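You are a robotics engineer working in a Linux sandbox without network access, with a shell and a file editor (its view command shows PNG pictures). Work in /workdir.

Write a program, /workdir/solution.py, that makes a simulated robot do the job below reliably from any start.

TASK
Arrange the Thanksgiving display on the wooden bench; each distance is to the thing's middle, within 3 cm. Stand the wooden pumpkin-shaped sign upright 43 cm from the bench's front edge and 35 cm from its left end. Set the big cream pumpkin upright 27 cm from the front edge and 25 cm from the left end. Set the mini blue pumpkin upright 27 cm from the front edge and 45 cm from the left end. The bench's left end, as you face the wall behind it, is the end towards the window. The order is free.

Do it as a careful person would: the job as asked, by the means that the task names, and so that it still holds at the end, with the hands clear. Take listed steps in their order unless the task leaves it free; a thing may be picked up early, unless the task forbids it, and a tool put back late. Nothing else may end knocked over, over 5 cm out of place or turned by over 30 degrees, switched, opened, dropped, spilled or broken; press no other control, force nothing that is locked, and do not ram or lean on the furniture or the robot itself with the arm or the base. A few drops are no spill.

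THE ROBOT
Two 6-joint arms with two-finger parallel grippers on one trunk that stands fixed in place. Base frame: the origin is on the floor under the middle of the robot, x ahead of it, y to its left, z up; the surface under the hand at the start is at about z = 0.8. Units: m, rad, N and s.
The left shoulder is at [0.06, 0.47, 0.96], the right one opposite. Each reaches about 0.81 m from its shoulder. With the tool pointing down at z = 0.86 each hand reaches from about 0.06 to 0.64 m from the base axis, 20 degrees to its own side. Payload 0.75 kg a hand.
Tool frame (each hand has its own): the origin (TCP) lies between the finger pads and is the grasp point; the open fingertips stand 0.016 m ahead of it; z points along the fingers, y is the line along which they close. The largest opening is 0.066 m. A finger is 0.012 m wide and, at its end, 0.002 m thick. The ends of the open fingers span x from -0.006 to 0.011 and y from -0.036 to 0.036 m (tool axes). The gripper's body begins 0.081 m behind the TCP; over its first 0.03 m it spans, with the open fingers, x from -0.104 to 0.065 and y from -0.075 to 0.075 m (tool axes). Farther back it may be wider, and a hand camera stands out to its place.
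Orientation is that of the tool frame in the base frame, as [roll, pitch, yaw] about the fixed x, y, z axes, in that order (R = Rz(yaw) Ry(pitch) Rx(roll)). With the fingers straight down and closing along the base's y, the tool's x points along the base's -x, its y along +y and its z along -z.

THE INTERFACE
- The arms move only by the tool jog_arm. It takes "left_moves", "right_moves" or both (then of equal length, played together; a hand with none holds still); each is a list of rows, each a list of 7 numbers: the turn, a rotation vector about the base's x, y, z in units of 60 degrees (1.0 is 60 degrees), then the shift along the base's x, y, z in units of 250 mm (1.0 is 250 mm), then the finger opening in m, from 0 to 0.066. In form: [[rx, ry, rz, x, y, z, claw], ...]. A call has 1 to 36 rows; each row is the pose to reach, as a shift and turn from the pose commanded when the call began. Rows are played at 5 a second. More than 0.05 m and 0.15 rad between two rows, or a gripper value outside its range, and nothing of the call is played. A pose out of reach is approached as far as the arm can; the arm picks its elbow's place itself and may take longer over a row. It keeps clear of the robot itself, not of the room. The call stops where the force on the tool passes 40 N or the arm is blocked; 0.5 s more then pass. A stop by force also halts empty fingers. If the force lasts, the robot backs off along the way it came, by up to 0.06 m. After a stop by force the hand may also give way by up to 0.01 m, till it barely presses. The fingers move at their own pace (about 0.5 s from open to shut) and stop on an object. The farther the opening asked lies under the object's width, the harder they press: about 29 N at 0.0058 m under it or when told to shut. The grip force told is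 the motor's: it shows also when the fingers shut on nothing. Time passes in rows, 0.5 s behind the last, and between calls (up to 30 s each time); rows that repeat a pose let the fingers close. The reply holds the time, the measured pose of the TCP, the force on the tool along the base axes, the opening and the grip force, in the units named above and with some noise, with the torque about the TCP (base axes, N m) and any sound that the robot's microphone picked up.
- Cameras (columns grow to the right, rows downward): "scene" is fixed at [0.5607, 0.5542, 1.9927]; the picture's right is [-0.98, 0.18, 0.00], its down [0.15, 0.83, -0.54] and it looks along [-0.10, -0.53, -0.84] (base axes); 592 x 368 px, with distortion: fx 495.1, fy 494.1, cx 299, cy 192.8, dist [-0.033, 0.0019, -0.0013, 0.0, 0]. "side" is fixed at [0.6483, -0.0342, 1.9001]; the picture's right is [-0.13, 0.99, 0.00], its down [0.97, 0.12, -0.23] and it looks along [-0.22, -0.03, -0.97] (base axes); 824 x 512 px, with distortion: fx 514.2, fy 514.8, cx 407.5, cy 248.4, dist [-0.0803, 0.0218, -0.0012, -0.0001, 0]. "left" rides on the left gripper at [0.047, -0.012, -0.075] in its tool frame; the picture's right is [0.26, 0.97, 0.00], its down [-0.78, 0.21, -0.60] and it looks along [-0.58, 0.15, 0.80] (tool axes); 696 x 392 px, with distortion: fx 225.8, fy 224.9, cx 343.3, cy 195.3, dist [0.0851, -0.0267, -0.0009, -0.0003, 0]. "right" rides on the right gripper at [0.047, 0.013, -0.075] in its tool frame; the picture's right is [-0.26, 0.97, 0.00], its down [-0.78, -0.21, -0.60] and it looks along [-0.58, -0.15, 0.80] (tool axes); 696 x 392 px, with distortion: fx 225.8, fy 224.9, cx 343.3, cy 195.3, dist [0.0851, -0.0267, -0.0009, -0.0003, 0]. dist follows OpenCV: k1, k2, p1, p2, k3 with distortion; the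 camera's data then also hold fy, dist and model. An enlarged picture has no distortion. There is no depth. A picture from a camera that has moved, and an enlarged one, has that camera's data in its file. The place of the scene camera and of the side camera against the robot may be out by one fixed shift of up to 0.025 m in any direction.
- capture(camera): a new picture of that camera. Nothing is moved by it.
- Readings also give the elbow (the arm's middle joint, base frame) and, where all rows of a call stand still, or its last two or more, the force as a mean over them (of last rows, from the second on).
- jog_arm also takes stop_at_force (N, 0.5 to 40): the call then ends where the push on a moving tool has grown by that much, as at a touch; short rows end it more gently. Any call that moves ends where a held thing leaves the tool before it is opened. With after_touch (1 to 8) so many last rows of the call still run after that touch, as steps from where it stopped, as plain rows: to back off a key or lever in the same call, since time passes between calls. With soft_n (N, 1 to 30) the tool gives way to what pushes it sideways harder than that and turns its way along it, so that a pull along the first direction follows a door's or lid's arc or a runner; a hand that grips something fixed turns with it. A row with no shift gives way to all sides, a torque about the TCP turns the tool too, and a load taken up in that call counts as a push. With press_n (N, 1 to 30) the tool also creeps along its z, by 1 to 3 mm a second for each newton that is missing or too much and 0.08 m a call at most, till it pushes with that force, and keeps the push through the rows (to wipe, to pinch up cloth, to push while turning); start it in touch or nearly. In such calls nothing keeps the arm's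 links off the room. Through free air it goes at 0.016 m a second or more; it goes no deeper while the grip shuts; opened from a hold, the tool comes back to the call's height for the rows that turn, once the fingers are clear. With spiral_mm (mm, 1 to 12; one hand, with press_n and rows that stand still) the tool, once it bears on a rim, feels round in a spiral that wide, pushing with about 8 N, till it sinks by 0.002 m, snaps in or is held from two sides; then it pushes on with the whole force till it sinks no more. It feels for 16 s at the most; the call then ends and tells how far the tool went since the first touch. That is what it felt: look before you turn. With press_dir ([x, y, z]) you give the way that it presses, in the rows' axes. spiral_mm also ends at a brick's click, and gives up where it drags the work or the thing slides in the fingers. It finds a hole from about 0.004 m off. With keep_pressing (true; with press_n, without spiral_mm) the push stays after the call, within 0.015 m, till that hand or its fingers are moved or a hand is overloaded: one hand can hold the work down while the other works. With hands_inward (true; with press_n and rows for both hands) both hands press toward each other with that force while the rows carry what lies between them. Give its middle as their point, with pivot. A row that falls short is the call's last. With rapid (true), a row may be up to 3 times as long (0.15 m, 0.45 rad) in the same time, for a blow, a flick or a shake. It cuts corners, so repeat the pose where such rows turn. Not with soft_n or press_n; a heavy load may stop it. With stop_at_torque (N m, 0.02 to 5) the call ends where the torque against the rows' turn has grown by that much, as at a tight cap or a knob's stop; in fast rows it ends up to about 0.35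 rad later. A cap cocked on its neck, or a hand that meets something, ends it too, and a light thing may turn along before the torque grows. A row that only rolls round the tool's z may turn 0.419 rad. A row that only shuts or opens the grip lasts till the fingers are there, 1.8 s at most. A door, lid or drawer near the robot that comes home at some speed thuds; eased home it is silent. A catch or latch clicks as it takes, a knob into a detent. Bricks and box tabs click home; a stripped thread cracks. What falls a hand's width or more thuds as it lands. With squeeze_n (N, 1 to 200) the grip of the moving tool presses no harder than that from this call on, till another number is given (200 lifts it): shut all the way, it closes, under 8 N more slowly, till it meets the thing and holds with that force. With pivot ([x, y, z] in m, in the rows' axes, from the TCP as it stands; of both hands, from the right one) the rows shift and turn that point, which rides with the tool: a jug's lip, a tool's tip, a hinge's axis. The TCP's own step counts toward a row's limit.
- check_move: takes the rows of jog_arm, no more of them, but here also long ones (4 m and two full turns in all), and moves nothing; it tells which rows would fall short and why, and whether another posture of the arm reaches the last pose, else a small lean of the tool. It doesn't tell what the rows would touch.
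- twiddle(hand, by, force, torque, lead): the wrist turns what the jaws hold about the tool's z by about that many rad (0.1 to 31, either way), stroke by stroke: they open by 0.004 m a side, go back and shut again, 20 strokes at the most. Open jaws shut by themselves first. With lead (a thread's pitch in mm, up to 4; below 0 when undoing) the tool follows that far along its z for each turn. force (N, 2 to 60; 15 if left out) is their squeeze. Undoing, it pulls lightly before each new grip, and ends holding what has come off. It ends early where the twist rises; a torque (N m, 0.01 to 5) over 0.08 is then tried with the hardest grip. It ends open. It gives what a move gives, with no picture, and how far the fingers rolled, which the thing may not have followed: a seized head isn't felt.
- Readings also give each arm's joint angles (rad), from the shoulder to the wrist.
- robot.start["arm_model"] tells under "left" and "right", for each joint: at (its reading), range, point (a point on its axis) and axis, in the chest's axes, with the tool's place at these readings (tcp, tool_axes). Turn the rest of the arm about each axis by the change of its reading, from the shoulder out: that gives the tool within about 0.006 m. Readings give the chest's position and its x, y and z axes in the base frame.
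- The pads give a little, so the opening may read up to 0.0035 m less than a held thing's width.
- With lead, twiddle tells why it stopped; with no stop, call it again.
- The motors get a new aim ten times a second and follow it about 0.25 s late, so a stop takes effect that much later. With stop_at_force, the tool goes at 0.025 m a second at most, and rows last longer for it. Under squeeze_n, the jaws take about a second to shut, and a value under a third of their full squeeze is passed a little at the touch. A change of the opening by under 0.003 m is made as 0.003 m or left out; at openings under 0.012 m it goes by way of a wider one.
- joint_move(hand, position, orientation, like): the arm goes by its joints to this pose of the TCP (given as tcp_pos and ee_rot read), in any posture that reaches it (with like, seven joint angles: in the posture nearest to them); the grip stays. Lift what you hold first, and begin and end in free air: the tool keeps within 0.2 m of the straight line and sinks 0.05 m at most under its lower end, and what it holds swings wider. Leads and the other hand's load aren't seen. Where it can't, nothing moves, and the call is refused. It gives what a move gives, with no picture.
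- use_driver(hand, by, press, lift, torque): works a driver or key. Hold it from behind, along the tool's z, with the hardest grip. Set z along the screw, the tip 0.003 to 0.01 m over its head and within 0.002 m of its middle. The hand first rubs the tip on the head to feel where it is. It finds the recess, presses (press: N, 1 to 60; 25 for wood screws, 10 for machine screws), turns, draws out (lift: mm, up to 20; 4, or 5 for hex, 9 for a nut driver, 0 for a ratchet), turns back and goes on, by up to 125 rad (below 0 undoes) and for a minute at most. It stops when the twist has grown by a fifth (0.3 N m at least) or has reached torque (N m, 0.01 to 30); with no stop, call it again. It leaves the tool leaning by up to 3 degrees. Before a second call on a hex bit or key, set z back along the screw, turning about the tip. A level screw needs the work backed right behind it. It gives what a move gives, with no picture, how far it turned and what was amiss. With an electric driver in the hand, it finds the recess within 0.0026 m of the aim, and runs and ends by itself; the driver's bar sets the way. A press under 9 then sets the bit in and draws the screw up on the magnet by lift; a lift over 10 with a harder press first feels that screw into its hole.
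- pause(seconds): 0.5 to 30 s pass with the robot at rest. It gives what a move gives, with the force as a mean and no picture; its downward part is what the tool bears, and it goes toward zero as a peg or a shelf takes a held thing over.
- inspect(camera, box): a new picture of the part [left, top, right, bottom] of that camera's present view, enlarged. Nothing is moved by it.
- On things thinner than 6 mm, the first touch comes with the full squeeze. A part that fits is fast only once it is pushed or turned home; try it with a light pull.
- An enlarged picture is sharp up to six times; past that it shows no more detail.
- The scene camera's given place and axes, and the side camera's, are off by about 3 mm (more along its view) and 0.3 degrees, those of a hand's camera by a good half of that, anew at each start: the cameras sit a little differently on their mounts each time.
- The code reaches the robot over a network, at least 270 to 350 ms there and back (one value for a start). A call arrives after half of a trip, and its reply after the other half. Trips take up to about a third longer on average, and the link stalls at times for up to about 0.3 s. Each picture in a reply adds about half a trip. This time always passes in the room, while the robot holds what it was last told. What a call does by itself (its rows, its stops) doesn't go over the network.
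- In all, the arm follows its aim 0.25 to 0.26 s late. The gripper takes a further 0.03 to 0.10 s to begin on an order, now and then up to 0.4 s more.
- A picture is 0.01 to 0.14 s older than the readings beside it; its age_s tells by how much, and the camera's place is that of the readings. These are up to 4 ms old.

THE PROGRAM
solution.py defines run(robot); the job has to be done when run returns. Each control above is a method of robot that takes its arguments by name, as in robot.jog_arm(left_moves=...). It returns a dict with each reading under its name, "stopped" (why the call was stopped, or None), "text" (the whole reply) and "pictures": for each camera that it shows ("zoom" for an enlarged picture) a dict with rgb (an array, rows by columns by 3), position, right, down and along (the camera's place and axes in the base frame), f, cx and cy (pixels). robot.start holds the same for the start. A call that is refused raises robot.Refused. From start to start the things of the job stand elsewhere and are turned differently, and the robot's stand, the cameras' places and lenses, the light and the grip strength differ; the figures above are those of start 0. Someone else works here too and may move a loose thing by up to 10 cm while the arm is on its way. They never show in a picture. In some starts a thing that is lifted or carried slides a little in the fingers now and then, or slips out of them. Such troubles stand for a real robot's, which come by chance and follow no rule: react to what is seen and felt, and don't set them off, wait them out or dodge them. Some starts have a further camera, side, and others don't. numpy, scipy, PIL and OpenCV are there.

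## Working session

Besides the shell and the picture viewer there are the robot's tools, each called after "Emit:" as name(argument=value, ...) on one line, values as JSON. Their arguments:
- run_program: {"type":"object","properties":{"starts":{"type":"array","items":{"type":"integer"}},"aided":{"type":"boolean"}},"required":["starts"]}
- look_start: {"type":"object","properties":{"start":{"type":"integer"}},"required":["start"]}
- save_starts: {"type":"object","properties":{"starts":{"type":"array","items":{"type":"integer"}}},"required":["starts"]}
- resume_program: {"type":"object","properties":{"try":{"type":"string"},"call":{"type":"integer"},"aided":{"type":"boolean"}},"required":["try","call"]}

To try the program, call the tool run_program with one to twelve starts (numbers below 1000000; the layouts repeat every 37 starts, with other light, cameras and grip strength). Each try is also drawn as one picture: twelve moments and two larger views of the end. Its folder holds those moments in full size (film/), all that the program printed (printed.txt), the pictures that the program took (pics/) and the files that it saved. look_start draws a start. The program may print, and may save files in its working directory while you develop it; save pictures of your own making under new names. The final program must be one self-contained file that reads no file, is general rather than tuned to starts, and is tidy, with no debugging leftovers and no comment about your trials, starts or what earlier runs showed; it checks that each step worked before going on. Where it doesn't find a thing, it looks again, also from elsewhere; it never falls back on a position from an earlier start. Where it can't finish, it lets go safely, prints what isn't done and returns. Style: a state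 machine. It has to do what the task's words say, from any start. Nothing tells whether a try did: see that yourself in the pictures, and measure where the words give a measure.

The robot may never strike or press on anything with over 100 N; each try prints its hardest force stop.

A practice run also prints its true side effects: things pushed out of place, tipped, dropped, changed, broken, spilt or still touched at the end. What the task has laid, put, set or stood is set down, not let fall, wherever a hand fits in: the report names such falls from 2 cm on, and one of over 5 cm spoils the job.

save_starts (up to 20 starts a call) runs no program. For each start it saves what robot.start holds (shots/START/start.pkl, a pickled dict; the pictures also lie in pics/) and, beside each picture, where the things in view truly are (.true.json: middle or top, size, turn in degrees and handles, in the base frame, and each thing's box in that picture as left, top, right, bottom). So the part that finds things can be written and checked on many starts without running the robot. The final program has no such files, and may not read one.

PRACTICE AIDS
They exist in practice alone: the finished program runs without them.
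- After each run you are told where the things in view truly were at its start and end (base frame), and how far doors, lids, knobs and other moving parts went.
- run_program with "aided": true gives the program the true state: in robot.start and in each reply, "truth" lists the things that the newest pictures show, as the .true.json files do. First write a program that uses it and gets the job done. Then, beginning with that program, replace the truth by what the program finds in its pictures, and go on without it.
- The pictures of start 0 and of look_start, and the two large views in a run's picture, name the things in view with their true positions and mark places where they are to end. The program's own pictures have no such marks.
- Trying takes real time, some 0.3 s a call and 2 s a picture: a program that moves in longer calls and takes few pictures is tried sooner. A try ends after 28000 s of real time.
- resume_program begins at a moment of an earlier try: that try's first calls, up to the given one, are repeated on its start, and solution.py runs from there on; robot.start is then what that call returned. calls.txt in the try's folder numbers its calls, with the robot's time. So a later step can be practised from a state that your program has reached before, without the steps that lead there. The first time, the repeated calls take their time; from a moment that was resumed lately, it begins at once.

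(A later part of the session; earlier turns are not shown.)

```bash
cd /workdir; sed -n 1010,1510p solution.py
```

```text
        self.locked = False
        self.view = None  # the hand's latest view of the standing thing

    @property
    def tool(self):
        return Pose(self.arm.tool.place + self.shift, self.arm.tool.axes @ self.twist)

    @tool.setter
    def tool(self, true):
        self.shift, self.twist = true.place - self.arm.tool.place, self.arm.tool.axes.T @ true.axes

    @property
    def load(self):
        return self.tool @ self.grip.inverse()

    def aim(self, pose):
        """What the arm must read for the hand to have its grip on the thing at this pose."""
        tool = pose @ self.grip
        return Pose(tool.place - self.shift, tool.axes @ self.twist.T)

    def likely_shifts(self, view):
        """Shifts of the hand, across its camera's view, that put the thing's mark on a patch of its colour."""
        expected = self.thing.pose.outer(self.shape.mark[None])[0]
        around = expected + grid(*[np.arange(-0.06, 0.06, 0.002)] * 2) @ view.camera.axes[:, :2].T
        shifts = [expected - mark for mark in blobs(view, self.shape, around, 2)]
        return [shift for shift in shifts if np.linalg.norm(shift) < 0.05]

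    def look_ahead(self):
        """Measures the hand against the standing thing; false if that is not where it should be."""
        hand = Unknown(self.tool, 0.004, 1.5) if self.locked else Unknown(self.tool, 0.012, 3)
        view = self.view = self.eyes.hand_view(self.arm, hand)
        shifts = [np.zeros(3)] + ([] if self.locked else self.likely_shifts(view))
        depths = np.outer([0, -0.01, 0.01], view.camera.axes[:, 2])
        fits = []
        for start in (shift + depth for shift in shifts for depth in depths):
            hand.error[:] = np.r_[start, 0, 0, 0]
            body = Unknown(self.thing.pose, 0, [0, 0, self.shape.heading_doubt])
            outlines = fit([view], self.shape, body, mounts=[hand], reaches=(0.012, 0.007, 0.004, 0.003, 0.002))
            mark = body.pose.outer(self.shape.mark[None])
            coloured = self.locked or view.blob_scores(self.shape.colour, mark, self.shape.mark_radius)[0] > 0.25
            fits.append((coloured * support(outlines) - 0.004 * hand.surprise, hand.error.copy(), body.pose))
        score, hand.error[:], pose = max(fits, key=merit)
        self.locked = score > 0.2
        if self.locked:
            self.tool, self.thing.pose = hand.pose, pose
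        return self.locked

    def curls_otherwise(self):
        """True if the hand's view shows that the grip was planned for a stem that points elsewhere."""
        return self.shape.curled and abs(wrap(self.eyes.curl(self.thing, [self.view]) - self.thing.pose.yaw)) > 0.4

    def look_at_load(self):
        """Measures the held thing in the fingers and over the bench; false if it has slid or is lost."""
        lean = 2 if self.shape.shows_heading else 0.5
        view = self.eyes.hand_view(self.arm, Unknown(self.tool, 0, 0))
        unslid, fits = self.tool @ self.taken.inverse(), []
        for drop in (0, 0.007, 0.014):
            body = Unknown(unslid.shifted(-drop * UP), 0.003 + drop / 3, lean, self.tool.place)
            outlines = fit([view], self.shape, body, reaches=(0.01 + drop / 2, 0.01, 0.006, 0.004, 0.002))
            fits.append((support(outlines) - 0.04 * (drop > 0), body.pose))
        score, pose = max(fits, key=merit)
        if score > 0.2:
            self.grip = pose.inverse() @ self.tool
        views = self.eyes.fixed_views()
        body = Unknown(self.load, [0.004, 0.004, 0.003 if len(views) > 1 else 0.001], lean, self.tool.place)
        if support(fit(views, self.shape, body, self.eyes.blockers(self.thing), reaches=(0.008, 0.005, 0.003))) > 0.4:
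            self.tool = body.pose @ self.grip
        self.thing.pose = self.load
        return score > 0.2 and np.linalg.norm(self.grip.place - self.taken.place) < 0.01

    def find_load(self):
        """Searches widely, with all cameras at once, for a load that has slid and may lean on the bench."""
        hand = Unknown(self.tool, 0.003, 1)
        views = [self.eyes.hand_view(self.arm, hand), *self.eyes.fixed_views()]
        unslid, fits = self.tool @ self.taken.inverse(), []
        swings = [-0.1, 0, 0.1] if self.shape.shows_heading else [0]
        for drop, deeper, swing in grid([0, 0.016], [-0.012, 0, 0.016], swings):
            body = Unknown(unslid, 0.012, 5 if self.shape.shows_heading else 1, self.tool.place)
            body.error[:] = np.r_[-drop * UP - deeper * self.tool.axes[:, 2] * [1, 1, 0], swing * unslid.axes[:, 0]]
            hand.error[:] = 0
            outlines = fit(views, self.shape, body, self.eyes.blockers(self.thing), [hand],
                           reaches=(0.015, 0.01, 0.006, 0.004, 0.003))
            doubt = 0.005 * (body.surprise + hand.surprise) + ramp(body.pose.tilt, 0.17, 0.4)
            fits.append((support(outlines) - doubt, hand.pose, body.pose))
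        score, tool, pose = max(fits, key=merit)
        if score > 0.3:
            self.tool, self.grip = tool, pose.inverse() @ tool
        self.thing.pose, self.taken = self.load, self.grip


# ---------------------------------------------------------------------------- planning

STAND_OFF = 0.09  # the hand comes in along its fingers from this far


@dataclass
class Plan:
    """One arm takes a thing with one grip and carries it along a route."""
    thing: Thing
    arm: Arm
    grip: Pose
    route: Pose
    done: bool = False

    @property
    def run(self):
        """The travel from the route's start to each of its poses."""
        return np.r_[0, np.cumsum(travel(self.route[:-1], self.route[1:]))]


def travel(first, second):
    """How far apart standing poses are, with a turn counted as the way of a point 0.1 m out."""
    return np.linalg.norm(second.place - first.place, axis=-1) + 0.1 * np.abs(wrap(second.yaw - first.yaw))


def crowding(clearance, roomy):
    """Cost of passing close to something."""
    return np.where(clearance > 0.004, 4 * ramp(-clearance, -roomy, 0) ** 3, np.inf)


class Planner:
    """Chooses the arm, the grip, the heading and the route that keep most room to spare."""
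    RELAY_COST = 3.0
    MAX_STOPS = 4
    # Places (x, y) where a thing may be set down in between, with the turn that it is given.
    STOPS = grid(np.arange(0.34, 0.63, 0.055), np.arange(-0.15, 0.16, 0.05), np.radians([-50, -25, 0, 15, 30, 50]))

    def __init__(self, arms, bench, thing, things):
        self.arms, self.bench, self.thing, self.shape = arms, bench, thing, thing.shape
        self.others = [(t.shape, t.pose) for t in things if t is not thing and t.pose is not None]
        self.reserved = [(t.shape, t.at_goal(bench.yaw)) for t in things
                         if t is not thing and isinstance(t.shape, Pumpkin)]
        self.heaviness = ramp(self.shape.mass, 0.3, 0.5)
        grips = self.shape.grips
        own = (self.shape.distance(grips.tools.outer(GRIPPER[:, :3])) - GRIPPER[:, 3]).min(-1)
        self.grips, self.own_costs = grips.tools, grips.costs + crowding(own - 0.006, 0.015)

    def setbacks(self, arm):
        """Cost of each grip for being like one with which this arm did not get through."""
        angles = [Rotation.from_matrix(self.grips.axes @ plan.grip.axes.T).magnitude()
                  for plan in self.thing.plans if plan.arm is arm and not plan.done]
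        return sum(0.5 + np.exp(-(angle / 0.25) ** 2) for angle in angles)

    def drawing_in(self, first, second):
        """Cost of shortening a long arm's span under a heavy load: its friction then reads as a collision."""
        shortening = np.maximum(first, 0.49) - np.maximum(second, 0.49)
        return 250 * self.heaviness * np.maximum(shortening, 0)

    def hauling(self, first, last):
        """The same for a whole carry, in which the lift and the levelling also draw the arm in a little."""
        return self.drawing_in(first, last) + 4 * self.heaviness * ramp(first, 0.52, 0.55)

    def thing_clearance(self, poses, obstacles):
        clearance = np.ones(poses.place.shape[:-1])
        for shape, pose in obstacles:
            mine = shape.distance(pose.inner(poses.outer(self.shape.skin)))
            theirs = self.shape.distance(poses.inverse().outer(pose.outer(shape.skin)))
            clearance = np.minimum(clearance, np.minimum(mine.min(-1), theirs.min(-1)))
        return clearance

    def hand_clearance(self, arm, tools):
        centres, radii = arm.balls(tools, self.shape.grips.wide)
        clearance = np.ones(tools.place.shape[:-1])
        for shape, pose in self.others:
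            clearance = np.minimum(clearance, (shape.distance(pose.inner(centres)) - radii).min(-1))
        return clearance

    def grip_costs(self, arm, pose):
        """The cost of going in to and out of every grip, with the thing standing at this pose."""
        tools = pose @ self.grips
        costs = arm.strain(tools) + self.own_costs + self.setbacks(arm) / 2
        fine = np.isfinite(costs)
        tools = tools[fine]
        near = tools.backed(STAND_OFF)
        high = arm.above(near)
        way = [tools, tools.backed(STAND_OFF / 2), near]
        way += [near.shifted(k * (high.place - near.place)) for k in (0.33, 0.67, 1)]
        costs[fine] += 0.3 * np.max([arm.strain(step) for step in way], axis=0)
        costs[fine] += crowding(np.min([self.hand_clearance(arm, step) for step in way], axis=0), 0.05)
        return costs

    def route(self, arm, grip, end):
        """The best curve from where the thing stands to the end pose, and what it costs."""
        start = self.thing.pose
        share, angle, size = grid([0.1, 0.5, 0.9], np.radians(np.arange(0, 360, 45)), [0, 0.08, 0.16, 0.3]).T
        bends = start.place + share[:, None] * (end.place - start.place) + size[:, None] * aimed(angle, 0.0)[..., 0]

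        def curve(bend, count):
            t = np.linspace(0, 1, count)[:, None]
            place = (1 - t) ** 2 * start.place + 2 * t * (1 - t) * bend[..., None, :] + t ** 2 * end.place
            return Pose.standing(place[..., 0], place[..., 1], start.yaw + t[:, 0] * wrap(end.yaw - start.yaw))

        curves = curve(bends, 24)
        tools = curves @ grip
        clearance = np.minimum(self.thing_clearance(curves, self.others), self.hand_clearance(arm, tools))
        clearance += np.maximum(0.008 - clearance[:, :1], 0)
        depth = self.bench.inner(curves.place)[..., 0]
        costs = arm.strain(tools) + 3 * crowding(clearance, 0.06)
        costs += 100 * np.maximum(np.minimum(depth[:, :1], 0.12) - depth, 0)
        costs += 100 * np.maximum(depth - np.maximum(depth[:, :1], 0.46), 0)
        costs[np.abs(np.diff(arm.joints(tools), axis=1)).max((1, 2)) > 0.4] = np.inf
        costs = costs.mean(1) + 5 * np.linalg.norm(np.diff(curves.place, axis=1), axis=-1).sum(1)
        spans = arm.span(tools)
        costs += self.drawing_in(spans[:, :-1], spans[:, 1:]).sum(1) - self.drawing_in(spans[:, 0], spans[:, -1])
        return curve(bends[np.argmin(costs)], 1000), costs.min()

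    def plan(self, aside):
        """The cheapest way to the goal, directly or by way of a stop, or else just aside; or None."""
        start = self.thing.pose
        goals = self.thing.at_goal(start.yaw + np.radians(np.arange(-180, 180, 5)))
        x, y, turn = self.STOPS[np.hypot(*(self.STOPS[:, :2] - start.place[:2]).T) > 0.05].T
        stops = Pose.standing(x, y, start.yaw + turn)
        ends = Pose(np.vstack([goals.place, stops.place]), np.vstack([goals.axes, stops.axes]))
        final = np.arange(len(ends.place)) < len(goals.place)
        turns = 0.6 * wrap(ends.yaw[:, None] - np.r_[start.yaw, goals.yaw]) ** 2

        # These tables run over arms, end poses and grips.
        room = crowding(self.thing_clearance(ends, self.others), 0.05) * 2
        room[final] += 2 * crowding(self.thing_clearance(goals, self.reserved), 0.05)
        at_end = np.array([[self.grip_costs(arm, end) for end in ends] for arm in self.arms]) + room[:, None]
        at_start = np.array([[self.grip_costs(arm, start)] for arm in self.arms])
        spans = np.array([arm.span(ends[:, None] @ self.grips[None]) for arm in self.arms])
        first_spans = np.array([arm.span(start @ self.grips) for arm in self.arms])[:, None]
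        costs = at_start + at_end + turns[:, :1] + self.hauling(first_spans, spans)
        carries = sum(plan.done for plan in self.thing.plans)
        for stop in np.flatnonzero(~final):
            if carries >= self.MAX_STOPS:
                costs[:, stop] = np.inf
            elif aside:
                costs[:, stop] += crowding(self.thing_clearance(ends[stop], self.reserved), 0.1)
            else:
                onward = at_end[:, stop, None] + at_end[:, final] + turns[stop, 1:, None]
                onward += self.hauling(spans[:, stop, None], spans[:, final])
                costs[:, stop] += self.RELAY_COST * (1 + carries) + onward.min()

        best, lowest = None, np.inf
        for flat in np.argsort(costs, axis=None)[:200:4]:
            side, end, index = np.unravel_index(flat, costs.shape)
            if costs[side, end, index] + 0.5 >= lowest:
                break
            grip = self.grips[index]
            route, cost = self.route(self.arms[side], grip, ends[end])
            if costs[side, end, index] + cost < lowest:
                best = Plan(self.thing, self.arms[side], grip, route)
                lowest = costs[side, end, index] + cost
        return best


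# ----------------------------------------------------------------------- state machine

class Job:
    """Each state does one step, checks it, and returns the next state."""
    GOOD_ENOUGH = 0.014  # a thing measured farther than this from its place is moved again
    LIFT = 0.014  # things are carried so low that a slip does no harm
    LEAN = np.radians(2.5)
    MAX_TRIES = 12
    # Places (x, y) with azimuth and pitch from which the left hand's camera overlooks the bench.
    LOOKOUTS = [((0.24, 0.2), -15, 90), ((0.33, 0.16), -75, 90), ((0.32, 0.13), -15, 90), ((0.36, 0.15), -25, 72),
                ((0.46, 0.26), -15, 85)]

    def __init__(self, robot):
        self.link = Link(robot)
        self.arms = [Arm(self.link, side) for side in ("left", "right")]
        self.things = [Thing(name, SHAPES[name]) for name in PLACES]
        self.eyes = Eyes(self.link, self.arms, self.things)
        self.plan = self.guide = None
        self.legs = 0  # legs of the route that may still be tried
        self.opening = OPEN  # of the fingers, as they took hold

    def run(self):
        state = self.survey
        while state:
            state = state()

    # Steps that several states share.

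    def holding(self):
        low, high = self.plan.thing.shape.grips.held
        return low < self.plan.arm.opening < high

    def lookouts(self, arm):
        """Brings the hand to one lookout after the other."""
        arm.grip(OPEN, 0.4)
        for (x, y), azimuth, pitch in self.LOOKOUTS:
            place = np.array([x, y * arm.outward, CLEAR_HEIGHT + 0.02])
            if arm.swing(Pose.pointing(place, azimuth * arm.outward, pitch)):
                yield

    def load_secure(self):
        return abs(self.plan.arm.opening - self.opening) < 0.0025 and self.guide.look_at_load()

    def touches_down(self):
        self.guide.look_at_load()
        return self.guide.load.place[2] < TOP + 0.004

    def steer(self, pose, within):
        """Brings the held thing upright to the pose, going by the cameras; false if the hold is lost."""
        for _ in range(4):
            now = self.guide.load
            if np.linalg.norm(now.place - pose.place) < within and now.tilt < self.LEAN:
                break
            self.plan.arm.line(self.guide.aim(pose), 0.04)
            if not self.load_secure():
                return False
        return True

    # The states.

    def survey(self):
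        """Finds the bench's edges, and from them where each thing belongs."""
        self.arms[1].swing(self.arms[1].rest)
        views = []
        for arm in self.arms:
            views += [self.eyes.hand_view(arm) for _ in self.lookouts(arm)]
            arm.swing(arm.rest)
            if self.eyes.survey(views):
                break
        if self.eyes.bench is None:
            return self.finish
        for thing in self.things:
            from_front, from_left = PLACES[thing.name]
            thing.goal = self.eyes.bench.outer(np.array([[from_front, -from_left, 0.0]]))[0]
        return self.inspect

    def inspect(self):
        """Measures all things with both hands out of the way."""
        self.eyes.look()
        return self.choose if all(thing.seen for thing in self.things) else self.search

    def search(self):
        """Looks with the hands' cameras for what the fixed ones do not show."""
        for arm in self.arms:
            if not all(thing.seen for thing in self.things):
                for _ in self.lookouts(arm):
                    self.eyes.look_from(arm)
                    if all(thing.seen for thing in self.things):
                        break
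                arm.swing(arm.rest)
        fallen = self.plan and not self.plan.thing.seen  # then it may lie anywhere in the way
        return self.finish if fallen else self.choose

    def choose(self):
        """Plans the next move; if the things block each other, one is moved aside."""
        due = [thing for thing in self.things
               if thing.seen and thing.miss > self.GOOD_ENOUGH and len(thing.plans) < self.MAX_TRIES]
        for aside in (False, True):
            for thing in due:
                if not (aside and thing.miss < TOLERANCE):
                    self.eyes.study(thing)
                    self.plan = Planner(self.arms, self.eyes.bench, thing, self.things).plan(aside)
                    if self.plan:
                        thing.plans.append(self.plan)
                        return self.approach
        return self.finish

    def approach(self):
        """Comes down in front of the grip, and turns back if anything was moved meanwhile."""
        arm, thing = self.plan.arm, self.plan.thing
        near = (thing.pose @ self.plan.grip).backed(STAND_OFF)
        arm.grip(thing.shape.grips.wide, 0.4)
        if not arm.swing(arm.above(near)) or self.eyes.look():
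            return self.park
        return self.align if arm.line(near, 0.1) and not self.eyes.look() else self.rise

    def align(self):
        """Closes in on the grip under the hand camera's guidance."""
        arm, thing = self.plan.arm, self.plan.thing
        guide = self.guide = Guide(self.eyes, arm, thing, self.plan.grip)
        if not guide.look_ahead() or guide.curls_otherwise():
            return self.rise
        for back in (0.05, 0.025):
            if not arm.line(guide.aim(thing.pose).backed(back), 0.06) or not guide.look_ahead():
                return self.withdraw
        return self.take if arm.settle(guide.aim(thing.pose), 0.04) else self.withdraw

    def take(self):
        arm, thing, guide = self.plan.arm, self.plan.thing, self.guide
        if not guide.look_ahead():
            return self.withdraw
        if np.linalg.norm(guide.aim(thing.pose).place - arm.tool.place) > 0.003:
            arm.settle(guide.aim(thing.pose), 0.03)
        guide.grip = guide.taken = thing.pose.inverse() @ guide.tool
        thing.curl_votes.clear()
        arm.grip(thing.shape.grips.tight, 1.2)
        self.opening = arm.opening
        return self.lift if self.holding() else self.release

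    def lift(self):
        arm = self.plan.arm
        arm.load = self.plan.thing.shape.mass
        arm.line(arm.tool.shifted(self.LIFT * UP), 0.03)
        self.legs = self.plan.run[-1] // self.plan.thing.shape.leg + 6
        return self.carry if self.load_secure() else self.level

    def carry(self):
        """Follows the next leg of the route, as long as the load is secure and its neighbours stay put."""
        plan, guide = self.plan, self.guide
        others = [thing for thing in self.things if thing is not plan.thing]
        route = plan.route.shifted(self.LIFT * UP)
        here = np.argmin(travel(route, guide.load))
        self.legs -= 1
        if self.legs < 0 or not self.steer(route[here], 0.008) or self.eyes.locate(others):
            return self.level
        left = plan.run[-1] - plan.run[here]
        if left > 0.005:
            legs = np.ceil(left / guide.shape.leg)
            leg = route[here:np.searchsorted(plan.run, plan.run[here] + left / legs) + 1]
            arrived = plan.arm.join(guide.aim(leg), 0.05) and legs == 1
            if not self.load_secure():
                return self.level
            if not arrived:
                return self.carry
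        plan.done = self.steer(route[-1].shifted(-0.004 * UP), 0.006)
        return self.set_down if plan.done else self.level

    def level(self):
        """After a carry was cut short, brings the load upright over its foot, or it would topple when let go."""
        for _ in range(5):
            if not self.holding():
                return self.get_clear
            self.guide.find_load()
            load = self.guide.load
            if load.tilt < self.LEAN:
                break
            height = np.clip(load.outer(self.guide.shape.skin)[:, 2].min() - TOP, 0.002, self.LIFT)
            self.plan.arm.line(self.guide.aim(load.upright().shifted(height * UP)), 0.03)
        return self.set_down

    def set_down(self):
        """Lowers the load until the hand falls short of its aim, which shows that the bench bears it."""
        arm = self.plan.arm
        tool, short = arm.tool, 0.0
        most = 0.1 * arm.reach(tool) ** 2  # the arm gives this much when it presses with some 15 N
        for _ in range(12):
            if not self.holding():
                return self.get_clear
            if short > most or short > 0.005 and self.touches_down():
                break
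            height = arm.tool.place[2] - 0.006
            if arm.line(tool.shifted((height - tool.place[2]) * UP), 0.02):
                short += arm.tool.place[2] - height
            else:
                short = 0.0
        arm.unload(short)
        return self.release

    def get_clear(self):
        """The load has left the fingers but may lean on one: they ease it upright, and rise before they open."""
        arm, guide = self.plan.arm, self.guide
        arm.load, arm.sag = 0.0, min(arm.sag, arm.SAG)
        for _ in range(3):
            guide.find_load()
            if guide.load.tilt < self.LEAN:
                break
            arm.line(arm.tool.shifted((guide.aim(guide.load.upright()).place - arm.tool.place) * [1, 1, 0]), 0.02)
        arm.grip(min(arm.opening + 0.012, OPEN))
        arm.retreat(arm.tool.shifted(0.03 * UP), 0.03)
        return self.release

    def release(self):
        thing = self.plan.thing
        thing.pose = self.guide.load.upright()
        self.plan.arm.grip(thing.shape.grips.wide, 1.6)
        return self.withdraw

    def withdraw(self):
        arm = self.plan.arm
        return self.rise if arm.retreat(arm.tool.backed(STAND_OFF).shifted(0.01 * UP), 0.06) else self.stuck

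    def rise(self):
        arm = self.plan.arm
        return self.park if arm.retreat(arm.above(arm.tool), 0.12) else self.stuck

    def park(self):
        self.plan.arm.swing(self.plan.arm.rest)
        return self.inspect

    def stuck(self):
        """The open hand cannot get away; forcing it would only knock things over."""
        print(f"Not done: the {self.plan.arm.side} hand is blocked near the {self.plan.thing.name}.")
        return self.finish

    def finish(self):
        """Tells what is not done."""
        if self.eyes.bench is None:
            print("Not done: the bench's edges were not found, so nothing was moved.")
            return
        for thing in self.things:
            if not thing.seen:
                print(f"Not done: the {thing.name} was not found standing upright.")
            elif thing.miss > TOLERANCE:
                print(f"Not done: the {thing.name} stands {100 * thing.miss:.0f} cm from its place.")


def run(robot):
    Job(robot).run()
```

```bash
cd /workdir; cp solution.py keep/v3.py; rm -rf keep/src_v3; cp -r src keep/src_v3; python3 - <<'E'
import ast,re
s=open('solution.py').read()
t=ast.parse(s)
names=[]
for n in ast.walk(t):
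    if isinstance(n,(ast.FunctionDef,ast.ClassDef)): names.append(n.name)
    if isinstance(n,ast.Name) and isinstance(n.ctx,ast.Store): names.append(n.id)
    if isinstance(n,ast.Attribute) and isinstance(n.ctx,ast.Store): names.append(n.attr)
    if isinstance(n,ast.alias): names.append(n.asname or n.name)
for n in sorted(set(names)):
    if len(re.findall(r'\b'+re.escape(n)+r'\b',s))<2: print('unused',n)
E
ls runs | tail -3
```

```text
unused __getitem__
unused __matmul__
037_start5015
037_start5025
037_start5028
```

Emit:
run_program(starts=[6000,6003,6006,6009,6012,6015,6018,6021,6024,6027,6030,6033])

```text
start 6000: the program ran to its end; ended at 707 s after 408 calls; force stops 0; side effects: none; picture: runs/038_start6000/film.png
truly, at the start (base frame, m): wooden pumpkin sign middle [0.614, -0.25, 0.922], turned 0.0 degrees; decorating bench middle [0.666, -0.59, 0.4], turned 0.0 degrees; cream pumpkin middle [0.309, -0.044, 0.856], turned 36.0 degrees; mini pumpkin middle [0.327, -0.228, 0.83], turned 117.0 degrees; tall foam gourd middle [0.35, -0.95, 0.869], turned 0.0 degrees; tall foam gourd middle [0.35, -1.101, 0.869], turned 0.0 degrees; fabric maple leaf middle [0.515, -1.013, 0.8], its own corners [[0.556, -0.999, 0.8], [0.478, -0.989, 0.8], [0.469, -1.033, 0.8], [0.554, -1.044, 0.8]], 100% lying open
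truly, at the end (base frame, m): wooden pumpkin sign middle [0.632, 0.067, 0.922], turned 15.0 degrees; decorating bench middle [0.666, -0.59, 0.4], turned 0.0 degrees; cream pumpkin middle [0.468, 0.169, 0.856], turned 72.0 degrees; mini pumpkin middle [0.472, -0.026, 0.83], turned 107.0 degrees
truly, parts that move: middle bench drawer slides from 0 (shut) to 360 (open) mm: 0 at the start, 0 to 0 on the way, 0 at the end; lantern door turns from 0 (shut) to 120 (open) degrees: 0 at the start, 0 to 0 on the way, 0 at the end

start 6003: the program ran to its end; ended at 371 s after 206 calls; force stops 0; side effects: none; picture: runs/038_start6003/film.png
truly, at the start (base frame, m): wooden pumpkin sign middle [0.565, -0.149, 0.922], turned 0.0 degrees; decorating bench middle [0.666, -0.69, 0.4], turned 0.0 degrees; cream pumpkin middle [0.364, 0.002, 0.856], turned -104.0 degrees; mini pumpkin middle [0.346, -0.147, 0.83], turned 90.0 degrees
truly, at the end (base frame, m): wooden pumpkin sign middle [0.628, -0.034, 0.922], turned 19.0 degrees; decorating bench middle [0.666, -0.69, 0.4], turned 0.0 degrees; cream pumpkin middle [0.466, 0.064, 0.856], turned -115.0 degrees; mini pumpkin middle [0.462, -0.13, 0.83], turned 96.0 degrees

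start 6006: the program ran to its end; ended at 602 s after 371 calls; force stops 0; side effects: none; picture: runs/038_start6006/film.png
truly, at the start (base frame, m): wooden pumpkin sign middle [0.644, -0.207, 0.922], turned 0.0 degrees; decorating bench middle [0.666, -0.64, 0.4], turned 0.0 degrees; cream pumpkin middle [0.309, -0.005, 0.856], turned -51.0 degrees; mini pumpkin middle [0.315, -0.17, 0.83], turned -82.0 degrees
truly, at the end (base frame, m): wooden pumpkin sign middle [0.629, 0.016, 0.922], turned 17.0 degrees; decorating bench middle [0.666, -0.64, 0.4], turned 0.0 degrees; cream pumpkin middle [0.472, 0.124, 0.856], turned -6.0 degrees; mini pumpkin middle [0.472, -0.079, 0.83], turned -76.0 degrees
truly, parts that move: lantern door turns from 0 (shut) to 120 (open) degrees: 0 at the start, 0 to 0 on the way, 0 at the end

start 6009: the program ran to its end; ended at 664 s after 408 calls; force stops 0; side effects: none; picture: runs/038_start6009/film.png
truly, at the start (base frame, m): wooden pumpkin sign middle [0.553, -0.364, 0.922], turned 0.0 degrees; decorating bench middle [0.666, -0.69, 0.4], turned 0.0 degrees; cream pumpkin middle [0.329, -0.153, 0.856], turned -159.0 degrees; mini pumpkin middle [0.33, -0.364, 0.83], turned -147.0 degrees
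truly, at the end (base frame, m): wooden pumpkin sign middle [0.629, -0.032, 0.922], turned 16.0 degrees; decorating bench middle [0.666, -0.69, 0.4], turned 0.0 degrees; cream pumpkin middle [0.466, 0.068, 0.856], turned 144.0 degrees; mini pumpkin middle [0.468, -0.128, 0.83], turned -125.0 degrees

start 6012: the program ran to its end; ended at 613 s after 385 calls; force stops 3, the hardest at 40 N; side effects: none; picture: runs/038_start6012/film.png
truly, at the start (base frame, m): wooden pumpkin sign middle [0.66, -0.115, 0.922], turned 0.0 degrees; decorating bench middle [0.666, -0.64, 0.4], turned 0.0 degrees; cream pumpkin middle [0.357, 0.094, 0.856], turned -162.0 degrees; mini pumpkin middle [0.351, -0.12, 0.83], turned 82.0 degrees
truly, at the end (base frame, m): wooden pumpkin sign middle [0.63, 0.015, 0.922], turned 74.0 degrees; decorating bench middle [0.666, -0.64, 0.4], turned 0.0 degrees; cream pumpkin middle [0.47, 0.117, 0.856], turned -139.0 degrees; mini pumpkin middle [0.468, -0.079, 0.83], turned 83.0 degrees
truly, parts that move: left bench drawer slides from 0 (shut) to 360 (open) mm: 0 at the start, 0 to 0 on the way, 0 at the end

start 6015: the program ran to its end; ended at 485 s after 290 calls; force stops 0; side effects: none; picture: runs/038_start6015/film.png
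truly, at the start (base frame, m): wooden pumpkin sign middle [0.542, -0.26, 0.922], turned 0.0 degrees; decorating bench middle [0.666, -0.64, 0.4], turned 0.0 degrees; cream pumpkin middle [0.328, -0.087, 0.856], turned 59.0 degrees; mini pumpkin middle [0.34, -0.272, 0.83], turned 105.0 degrees
truly, at the end (base frame, m): wooden pumpkin sign middle [0.629, 0.016, 0.922], turned 15.0 degrees; decorating bench middle [0.666, -0.64, 0.4], turned 0.0 degrees; cream pumpkin middle [0.468, 0.119, 0.856], turned 63.0 degrees; mini pumpkin middle [0.468, -0.079, 0.83], turned 105.0 degrees

start 6018: the program ran to its end; ended at 557 s after 334 calls; force stops 0; side effects: none; picture: runs/038_start6018/film.png
truly, at the start (base frame, m): wooden pumpkin sign middle [0.543, -0.103, 0.922], turned 0.0 degrees; decorating bench middle [0.666, -0.54, 0.4], turned 0.0 degrees; cream pumpkin middle [0.266, 0.102, 0.856], turned 130.0 degrees; mini pumpkin middle [0.305, -0.095, 0.83], turned -34.0 degrees; tall foam gourd middle [0.35, -0.9, 0.869], turned 0.0 degrees; fabric maple leaf middle [0.515, -0.963, 0.8], its own corners [[0.556, -0.949, 0.8], [0.478, -0.939, 0.8], [0.469, -0.983, 0.8], [0.554, -0.994, 0.8]], 100% lying open; tall foam gourd middle [0.35, -1.051, 0.869], turned 0.0 degrees
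truly, at the end (base frame, m): wooden pumpkin sign middle [0.625, 0.113, 0.922], turned 18.0 degrees; decorating bench middle [0.666, -0.54, 0.4], turned 0.0 degrees; cream pumpkin middle [0.469, 0.217, 0.856], turned 131.0 degrees; mini pumpkin middle [0.467, 0.022, 0.83], turned -22.0 degrees; tall foam gourd middle [0.35, -0.9, 0.869], turned 0.0 degrees; middle bench drawer middle [0.407, -0.54, 0.669], slid to 0.0 (shut 0.0, open 0.36)
truly, parts that move: middle bench drawer slides from 0 (shut) to 360 (open) mm: 0 at the start, 0 to 0 on the way, 0 at the end

start 6021: the program ran to its end; ended at 705 s after 401 calls; force stops 0; side effects: none; picture: runs/038_start6021/film.png
truly, at the start (base frame, m): wooden pumpkin sign middle [0.555, -0.374, 0.922], turned 0.0 degrees; decorating bench middle [0.666, -0.69, 0.4], turned 0.0 degrees; cream pumpkin middle [0.326, -0.199, 0.856], turned 0.0 degrees; mini pumpkin middle [0.335, -0.367, 0.83], turned 4.0 degrees; tall foam gourd middle [0.35, -1.05, 0.869], turned 0.0 degrees; left bench drawer middle [0.407, -0.077, 0.669], slid to 0.0 (shut 0.0, open 0.36)
truly, at the end (base frame, m): wooden pumpkin sign middle [0.631, -0.023, 0.922], turned 63.0 degrees; decorating bench middle [0.666, -0.69, 0.4], turned 0.0 degrees; cream pumpkin middle [0.468, 0.072, 0.856], turned 64.0 degrees; mini pumpkin middle [0.468, -0.126, 0.83], turned 9.0 degrees
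truly, parts that move: left bench drawer slides from 0 (shut) to 360 (open) mm: 0 at the start, 0 to 0 on the way, 0 at the end

start 6024: the program ran to its end; ended at 422 s after 260 calls; force stops 0; side effects: none; picture: runs/038_start6024/film.png
truly, at the start (base frame, m): wooden pumpkin sign middle [0.643, -0.146, 0.922], turned 0.0 degrees; decorating bench middle [0.666, -0.64, 0.4], turned 0.0 degrees; cream pumpkin middle [0.386, -0.012, 0.856], turned -77.0 degrees; mini pumpkin middle [0.357, -0.153, 0.83], turned -61.0 degrees; tall foam gourd middle [0.35, -1.0, 0.869], turned 0.0 degrees
truly, at the end (base frame, m): wooden pumpkin sign middle [0.634, 0.014, 0.922], turned 14.0 degrees; decorating bench middle [0.666, -0.64, 0.4], turned 0.0 degrees; cream pumpkin middle [0.469, 0.121, 0.856], turned -89.0 degrees; mini pumpkin middle [0.472, -0.08, 0.83], turned -56.0 degrees

start 6027: the program ran to its end; ended at 426 s after 253 calls; force stops 0; side effects: none; picture: runs/038_start6027/film.png
truly, at the start (base frame, m): wooden pumpkin sign middle [0.633, -0.175, 0.922], turned 0.0 degrees; decorating bench middle [0.666, -0.64, 0.4], turned 0.0 degrees; cream pumpkin middle [0.374, 0.036, 0.856], turned -119.0 degrees; mini pumpkin middle [0.352, -0.16, 0.83], turned 74.0 degrees; tall foam gourd middle [0.35, -1.0, 0.869], turned 0.0 degrees; tall foam gourd middle [0.35, -1.151, 0.869], turned 0.0 degrees; fabric maple leaf middle [0.515, -1.063, 0.8], its own corners [[0.556, -1.049, 0.8], [0.478, -1.039, 0.8], [0.469, -1.083, 0.8], [0.554, -1.094, 0.8]], 100% lying open
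truly, at the end (base frame, m): wooden pumpkin sign middle [0.629, 0.014, 0.922], turned 15.0 degrees; decorating bench middle [0.666, -0.64, 0.4], turned 0.0 degrees; cream pumpkin middle [0.471, 0.118, 0.856], turned -123.0 degrees; mini pumpkin middle [0.471, -0.078, 0.83], turned 89.0 degrees

start 6030: the program ran to its end; ended at 562 s after 334 calls; force stops 0; side effects: none; picture: runs/038_start6030/film.png
truly, at the start (base frame, m): wooden pumpkin sign middle [0.601, -0.184, 0.922], turned 0.0 degrees; decorating bench middle [0.666, -0.59, 0.4], turned 0.0 degrees; cream pumpkin middle [0.38, 0.008, 0.856], turned -126.0 degrees; mini pumpkin middle [0.345, -0.181, 0.83], turned -163.0 degrees; tall foam gourd middle [0.35, -0.95, 0.869], turned 0.0 degrees; tall foam gourd middle [0.35, -1.101, 0.869], turned 0.0 degrees; fabric maple leaf middle [0.515, -1.013, 0.8], its own corners [[0.556, -0.999, 0.8], [0.478, -0.989, 0.8], [0.469, -1.033, 0.8], [0.554, -1.044, 0.8]], 100% lying open; left bench drawer middle [0.407, 0.023, 0.669], slid to 0.0 (shut 0.0, open 0.36)
truly, at the end (base frame, m): wooden pumpkin sign middle [0.631, 0.064, 0.922], turned 16.0 degrees; decorating bench middle [0.666, -0.59, 0.4], turned 0.0 degrees; cream pumpkin middle [0.467, 0.169, 0.856], turned -125.0 degrees; mini pumpkin middle [0.467, -0.03, 0.83], turned -147.0 degrees
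truly, parts that move: left bench drawer slides from 0 (shut) to 360 (open) mm: 0 at the start, 0 to 0 on the way, 0 at the end

start 6033: the program ran to its end; ended at 596 s after 351 calls; force stops 0; side effects: none; picture: runs/038_start6033/film.png
truly, at the start (base frame, m): wooden pumpkin sign middle [0.647, -0.174, 0.922], turned 0.0 degrees; decorating bench middle [0.666, -0.64, 0.4], turned 0.0 degrees; cream pumpkin middle [0.392, 0.014, 0.856], turned -117.0 degrees; mini pumpkin middle [0.412, -0.137, 0.83], turned -171.0 degrees
truly, at the end (base frame, m): wooden pumpkin sign middle [0.633, 0.024, 0.922], turned 9.0 degrees; decorating bench middle [0.666, -0.64, 0.4], turned 0.0 degrees; cream pumpkin middle [0.469, 0.121, 0.856], turned -120.0 degrees; mini pumpkin middle [0.472, -0.081, 0.83], turned 179.0 degrees
```

```bash
cd /workdir; python3 dev/trips.py 038 2>&1 | tail -60; cat runs/038_*/printed.txt | head; ls runs/038_start6012; cat dev/cut.py | head -30
```

```text
6000 no carry(2) | L5 10cm | L1 0cm | L5 14cm | R16 29cm | L19 24cm | R7 24cm
6003 no carry(2) | L8 12cm | R10 11cm | R5 13cm
6006 no carry(2) | L9 25cm | R14 24cm | L11 4cm | L10 9cm | R6 17cm
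6009 R12 26cm | R17 12cm | R9 8cm | R15 17cm | turned back | R9 36cm
6012 L2 0cm | no carry(2) | L6 19cm | R22 7cm | R19 15cm | R5 12cm
6015 L7 25cm | R14 20cm | L13 19cm | R6 23cm
6018 L7 24cm | R11 15cm | L14 13cm | L7 5cm | R6 20cm
6021 no carry(2) | R6 17cm | L3 0cm | L5 10cm | L4 11cm | R26 25cm | R7 28cm
6024 L7 17cm | R14 14cm | L8 9cm | R5 13cm
6027 L5 13cm | R13 19cm | L9 12cm | R5 13cm
6030 no carry(2) | L1 0cm | L7 18cm | R11 19cm | L17 19cm | R6 18cm
6033 turned back | L6 20cm | R3 3cm | R15 20cm | L18 12cm | R4 9cm
calls.txt
film
film.png
pics
printed.txt
solution.py
"""Shows the last hand pictures of chosen trips of an untraced run."""
import sys,glob,json,os,re,numpy as np
from PIL import Image,ImageDraw
rows=[]
for spec in sys.argv[1:]:
    run,k=spec.split(':'); k=int(k)
    d=glob.glob(f'/workdir/runs/{run}')[0]
    calls=[l.split() for l in open(d+'/calls.txt') if l.strip()]
    pic={int(os.path.basename(f)[:3]):f for f in glob.glob(d+'/pics/*.json') if 'true' not in f and not os.path.basename(f).startswith('000')}
    pic=dict(zip([int(c[0]) for c in calls if c[3]!='jog_arm'],[pic[k] for k in sorted(pic)]))
    seq=''.join('j' if c[3]=='jog_arm' else {'left':'L','right':'R','scene':'s','side':'d','zoom':'z'}[pic[int(c[0])].split('_')[-1][:-5]] for c in calls)
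    starts=[m.start() for m in re.finditer(r'(?<=[dz])jj+sd(?=j)',seq) if re.search(r'(z|j{2,}sd|sdsd)$',seq[:m.start()]) and (seq[m.start()-1]=='z' or not re.search(r'[LR]sd$',seq[:m.start()]))]
    starts=[a for i,a in enumerate(starts) if not (i and re.fullmatch(r'jj+sd',seq[starts[i-1]:a]))]
    a,b=list(zip(starts,starts[1:]+[len(seq)]))[k]
    idx=[a+m.start() for m in re.finditer('[LR]',seq[a:b])]
    print(spec,seq[a:b])
    pick=idx[-6:]
    row=[]
    for i in pick:
        im=Image.open(pic[i+1][:-4]+'png').crop((170,90,520,392)).resize((262,226)); ImageDraw.Draw(im).text((2,2),f'{d[-4:]} trip {k} call {i+1} t={calls[i][1]}',fill='yellow'); row.append(im)
    rows.append(row)
M=Image.new('RGB',(262*6,226*len(rows)))
for r,row in enumerate(rows):
    for c,im in enumerate(row): M.paste(im,(262*c,226*r))
M.save('/workdir/pics/cut.png')
```

View /workdir/runs/038_start6012/film.png

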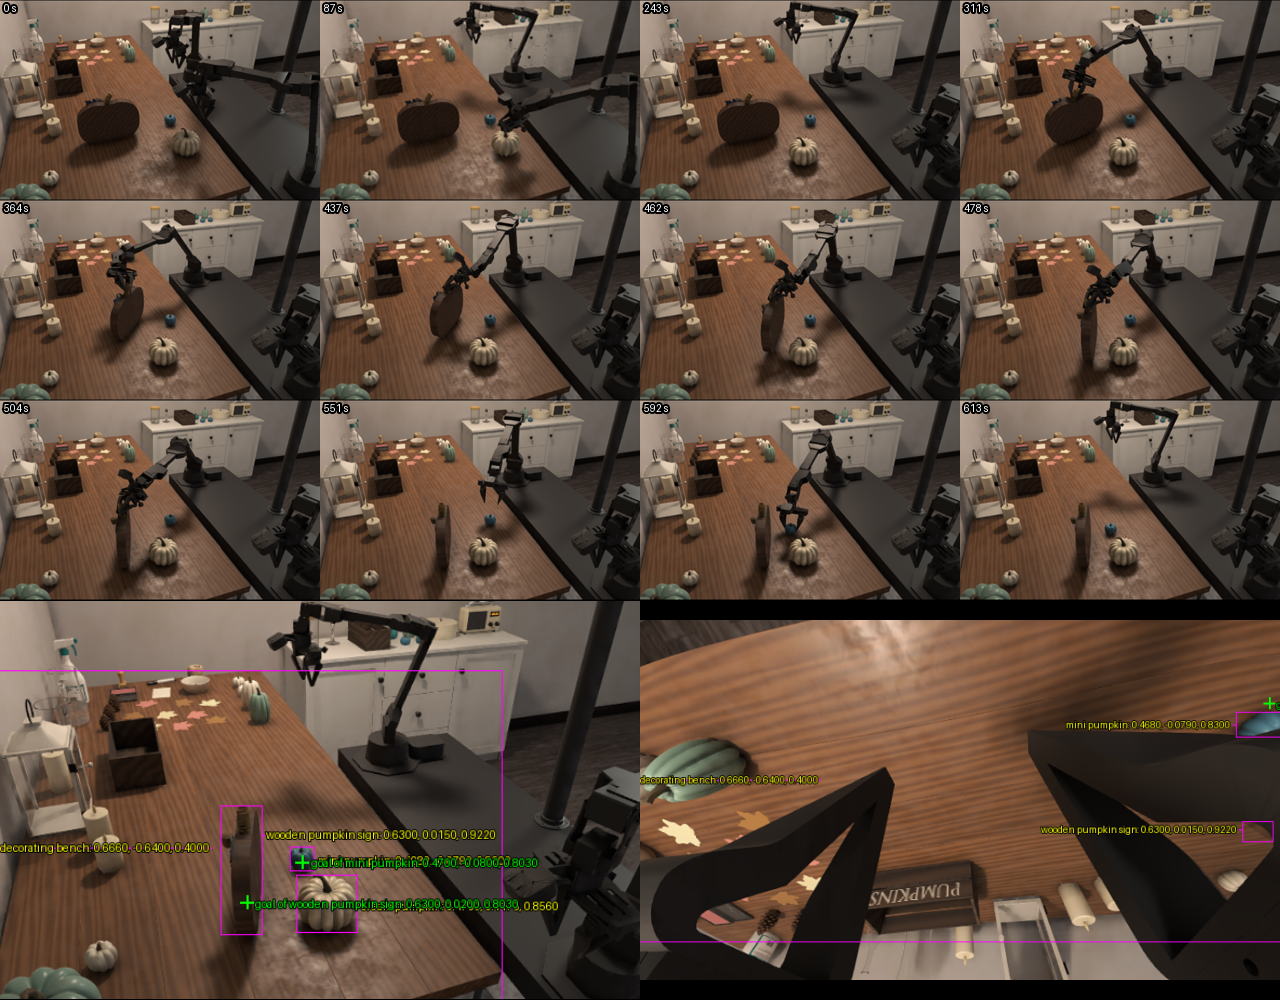

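```bash
cd /workdir; cat dev/trips.py; for p in 030 031 035; do python3 dev/trips.py $p; done; python3 dev/cut.py 038_start6000:0 038_start6003:0 038_start6006:0 038_start6012:1 038_start6021:0 038_start6030:0
```

```text
"""Splits an untraced run into arm trips, from its call list and saved hand pictures."""
import sys,glob,json,os,re,numpy as np
from PIL import Image,ImageDraw
tiles=[]
for d in sorted(glob.glob(f'/workdir/runs/{sys.argv[1]}*')):
    calls=[l.split() for l in open(d+'/calls.txt') if l.strip()]
    pic={int(os.path.basename(f)[:3]):f for f in glob.glob(d+'/pics/*.json') if 'true' not in f and not os.path.basename(f).startswith('000')}
    pic=dict(zip([int(c[0]) for c in calls if c[3]!='jog_arm'],[pic[k] for k in sorted(pic)]))
    seq=''.join('j' if c[3]=='jog_arm' else {'left':'L','right':'R','scene':'s','side':'d','zoom':'z'}[pic[int(c[0])].split('_')[-1][:-5]] for c in calls)
    t=np.array([float(c[1]) for c in calls]); out=[]
    # a trip begins: grip, swing, look (scene+side)
    starts=[m.start() for m in re.finditer(r'(?<=[dz])jj+sd(?=j)',seq) if re.search(r'(z|j{2,}sd|sdsd)$',seq[:m.start()]) and (seq[m.start()-1]=='z' or not re.search(r'[LR]sd$',seq[:m.start()]))]
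    starts=[a for i,a in enumerate(starts) if not (i and re.fullmatch(r'jj+sd',seq[starts[i-1]:a]))]
    for a,b in zip(starts,starts[1:]+[len(seq)]):
        s=seq[a:b]; held=[a+m.start() for m in re.finditer(r'[LR]sd',s)]
        if not held: out.append('turned back' if not re.search('[LR]',s) else f'no carry({len(re.findall("[LR]",s))})'); continue
        p=[np.array(json.load(open(pic[k+1]))['position']) for k in (held[0],held[-1])]
        out.append(f"{seq[held[0]]}{len(held)} {100*np.linalg.norm((p[1]-p[0])[:2]):.0f}cm")
        im=Image.open(pic[held[-1]+1][:-4]+'png').crop((190,130,500,392)).resize((155,131)); ImageDraw.Draw(im).text((2,2),d[-4:]+' '+out[-1],fill='yellow'); tiles.append(im)
    print(d[-4:],' | '.join(out))
W=10; M=Image.new('RGB',(155*W,131*((len(tiles)+W-1)//W)))
for i,im in enumerate(tiles): M.paste(im,(155*(i%W),131*(i//W)))
M.save('/workdir/pics/trips.png')
4000 R7 11cm | L2 0cm | L8 17cm | R26 27cm | R8 32cm
4003 R5 13cm | L6 19cm | R13 10cm | R7 7cm | R21 30cm | R8 28cm
4006 L2 0cm | L6 23cm | R13 15cm | L12 19cm | R6 18cm
4009 L7 0cm | L7 6cm | L6 21cm | R19 28cm | L14 20cm | R7 24cm
4012 L7 23cm | R11 13cm | L15 21cm | R6 20cm
4015 no carry(4) | no carry(4) | R5 13cm | R13 8cm | R5 11cm
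4018 L5 13cm | R11 14cm | L7 3cm | L16 9cm | R5 12cm
4021 no carry(2) | L2 6cm | L5 15cm | R6 3cm | R2 2cm | R9 11cm | R6 14cm
4024 L8 22cm | R13 7cm | L13 21cm | turned back | L6 13cm
4027 L7 20cm | R14 20cm | L18 24cm | turned back | R5 14cm
4030 L9 30cm | R16 28cm | L19 20cm | R8 28cm
4033 L8 22cm | R18 28cm | L11 12cm | R6 22cm
4001 R6 15cm | R5 11cm | R26 29cm | R8 32cm
4004 L7 21cm | R12 10cm | L16 25cm | R6 24cm
4007 R4 4cm | L7 26cm | R21 34cm | L11 12cm | R7 23cm
4010 L9 11cm | R24 10cm | L11 13cm | R5 13cm
4013 L5 11cm | R10 11cm | L18 7cm | R5 12cm
4016 L8 24cm | R12 17cm | L4 5cm | L18 28cm | R6 20cm
4019 no carry(4) | no carry(2) | L6 18cm | R16 22cm | L17 19cm | R6 18cm
4022 L7 24cm | R17 25cm | L20 25cm | turned back | R8 27cm
4025 L7 23cm | R10 16cm | L13 17cm | R6 18cm
4028 L6 23cm | R10 17cm | L12 15cm | R7 20cm
4031 L7 8cm | R22 4cm | R8 3cm | L14 4cm | R5 11cm
4034 L9 24cm | R19 32cm | L24 22cm | R7 23cm
4002 no carry(2) | L10 37cm | R16 29cm | L23 24cm | R7 24cm | L8 2cm
4005 L6 14cm | R13 6cm | R5 11cm
4008 L7 18cm | R15 21cm | L12 12cm | R6 18cm
4011 R8 26cm | R23 23cm | R7 28cm
4014 L2 0cm | L5 10cm | R14 7cm | L7 4cm | R15 9cm | R5 12cm
4017 L7 24cm | R22 18cm | R7 24cm
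4020 L10 24cm | R16 19cm | L15 25cm | R11 20cm | R5 1cm
4023 R5 19cm | L5 13cm | R24 24cm | R7 28cm
4026 turned back | L5 12cm | R15 14cm | L8 8cm | R5 14cm
4029 L2 0cm | no carry(2) | L4 11cm | R14 18cm | L10 11cm | R5 13cm
4032 L6 19cm | R3 3cm | R9 14cm | L7 2cm | L21 18cm | R6 18cm
4035 L5 14cm | R14 22cm | L25 5cm | L11 3cm | R4 8cm
038_start6000:0 jjjsdjsdLjLjjjsdzz
038_start6003:0 jjsdjsdLjLjjjsdzz
038_start6006:0 jjjsdjsdLjLjjjjsdzz
038_start6012:1 jjsdjsdLjLjjjsdzz
038_start6021:0 jjsdjsdRjRjjjsdzz
038_start6030:0 jjsdjsdLjLjjjsdzz
```

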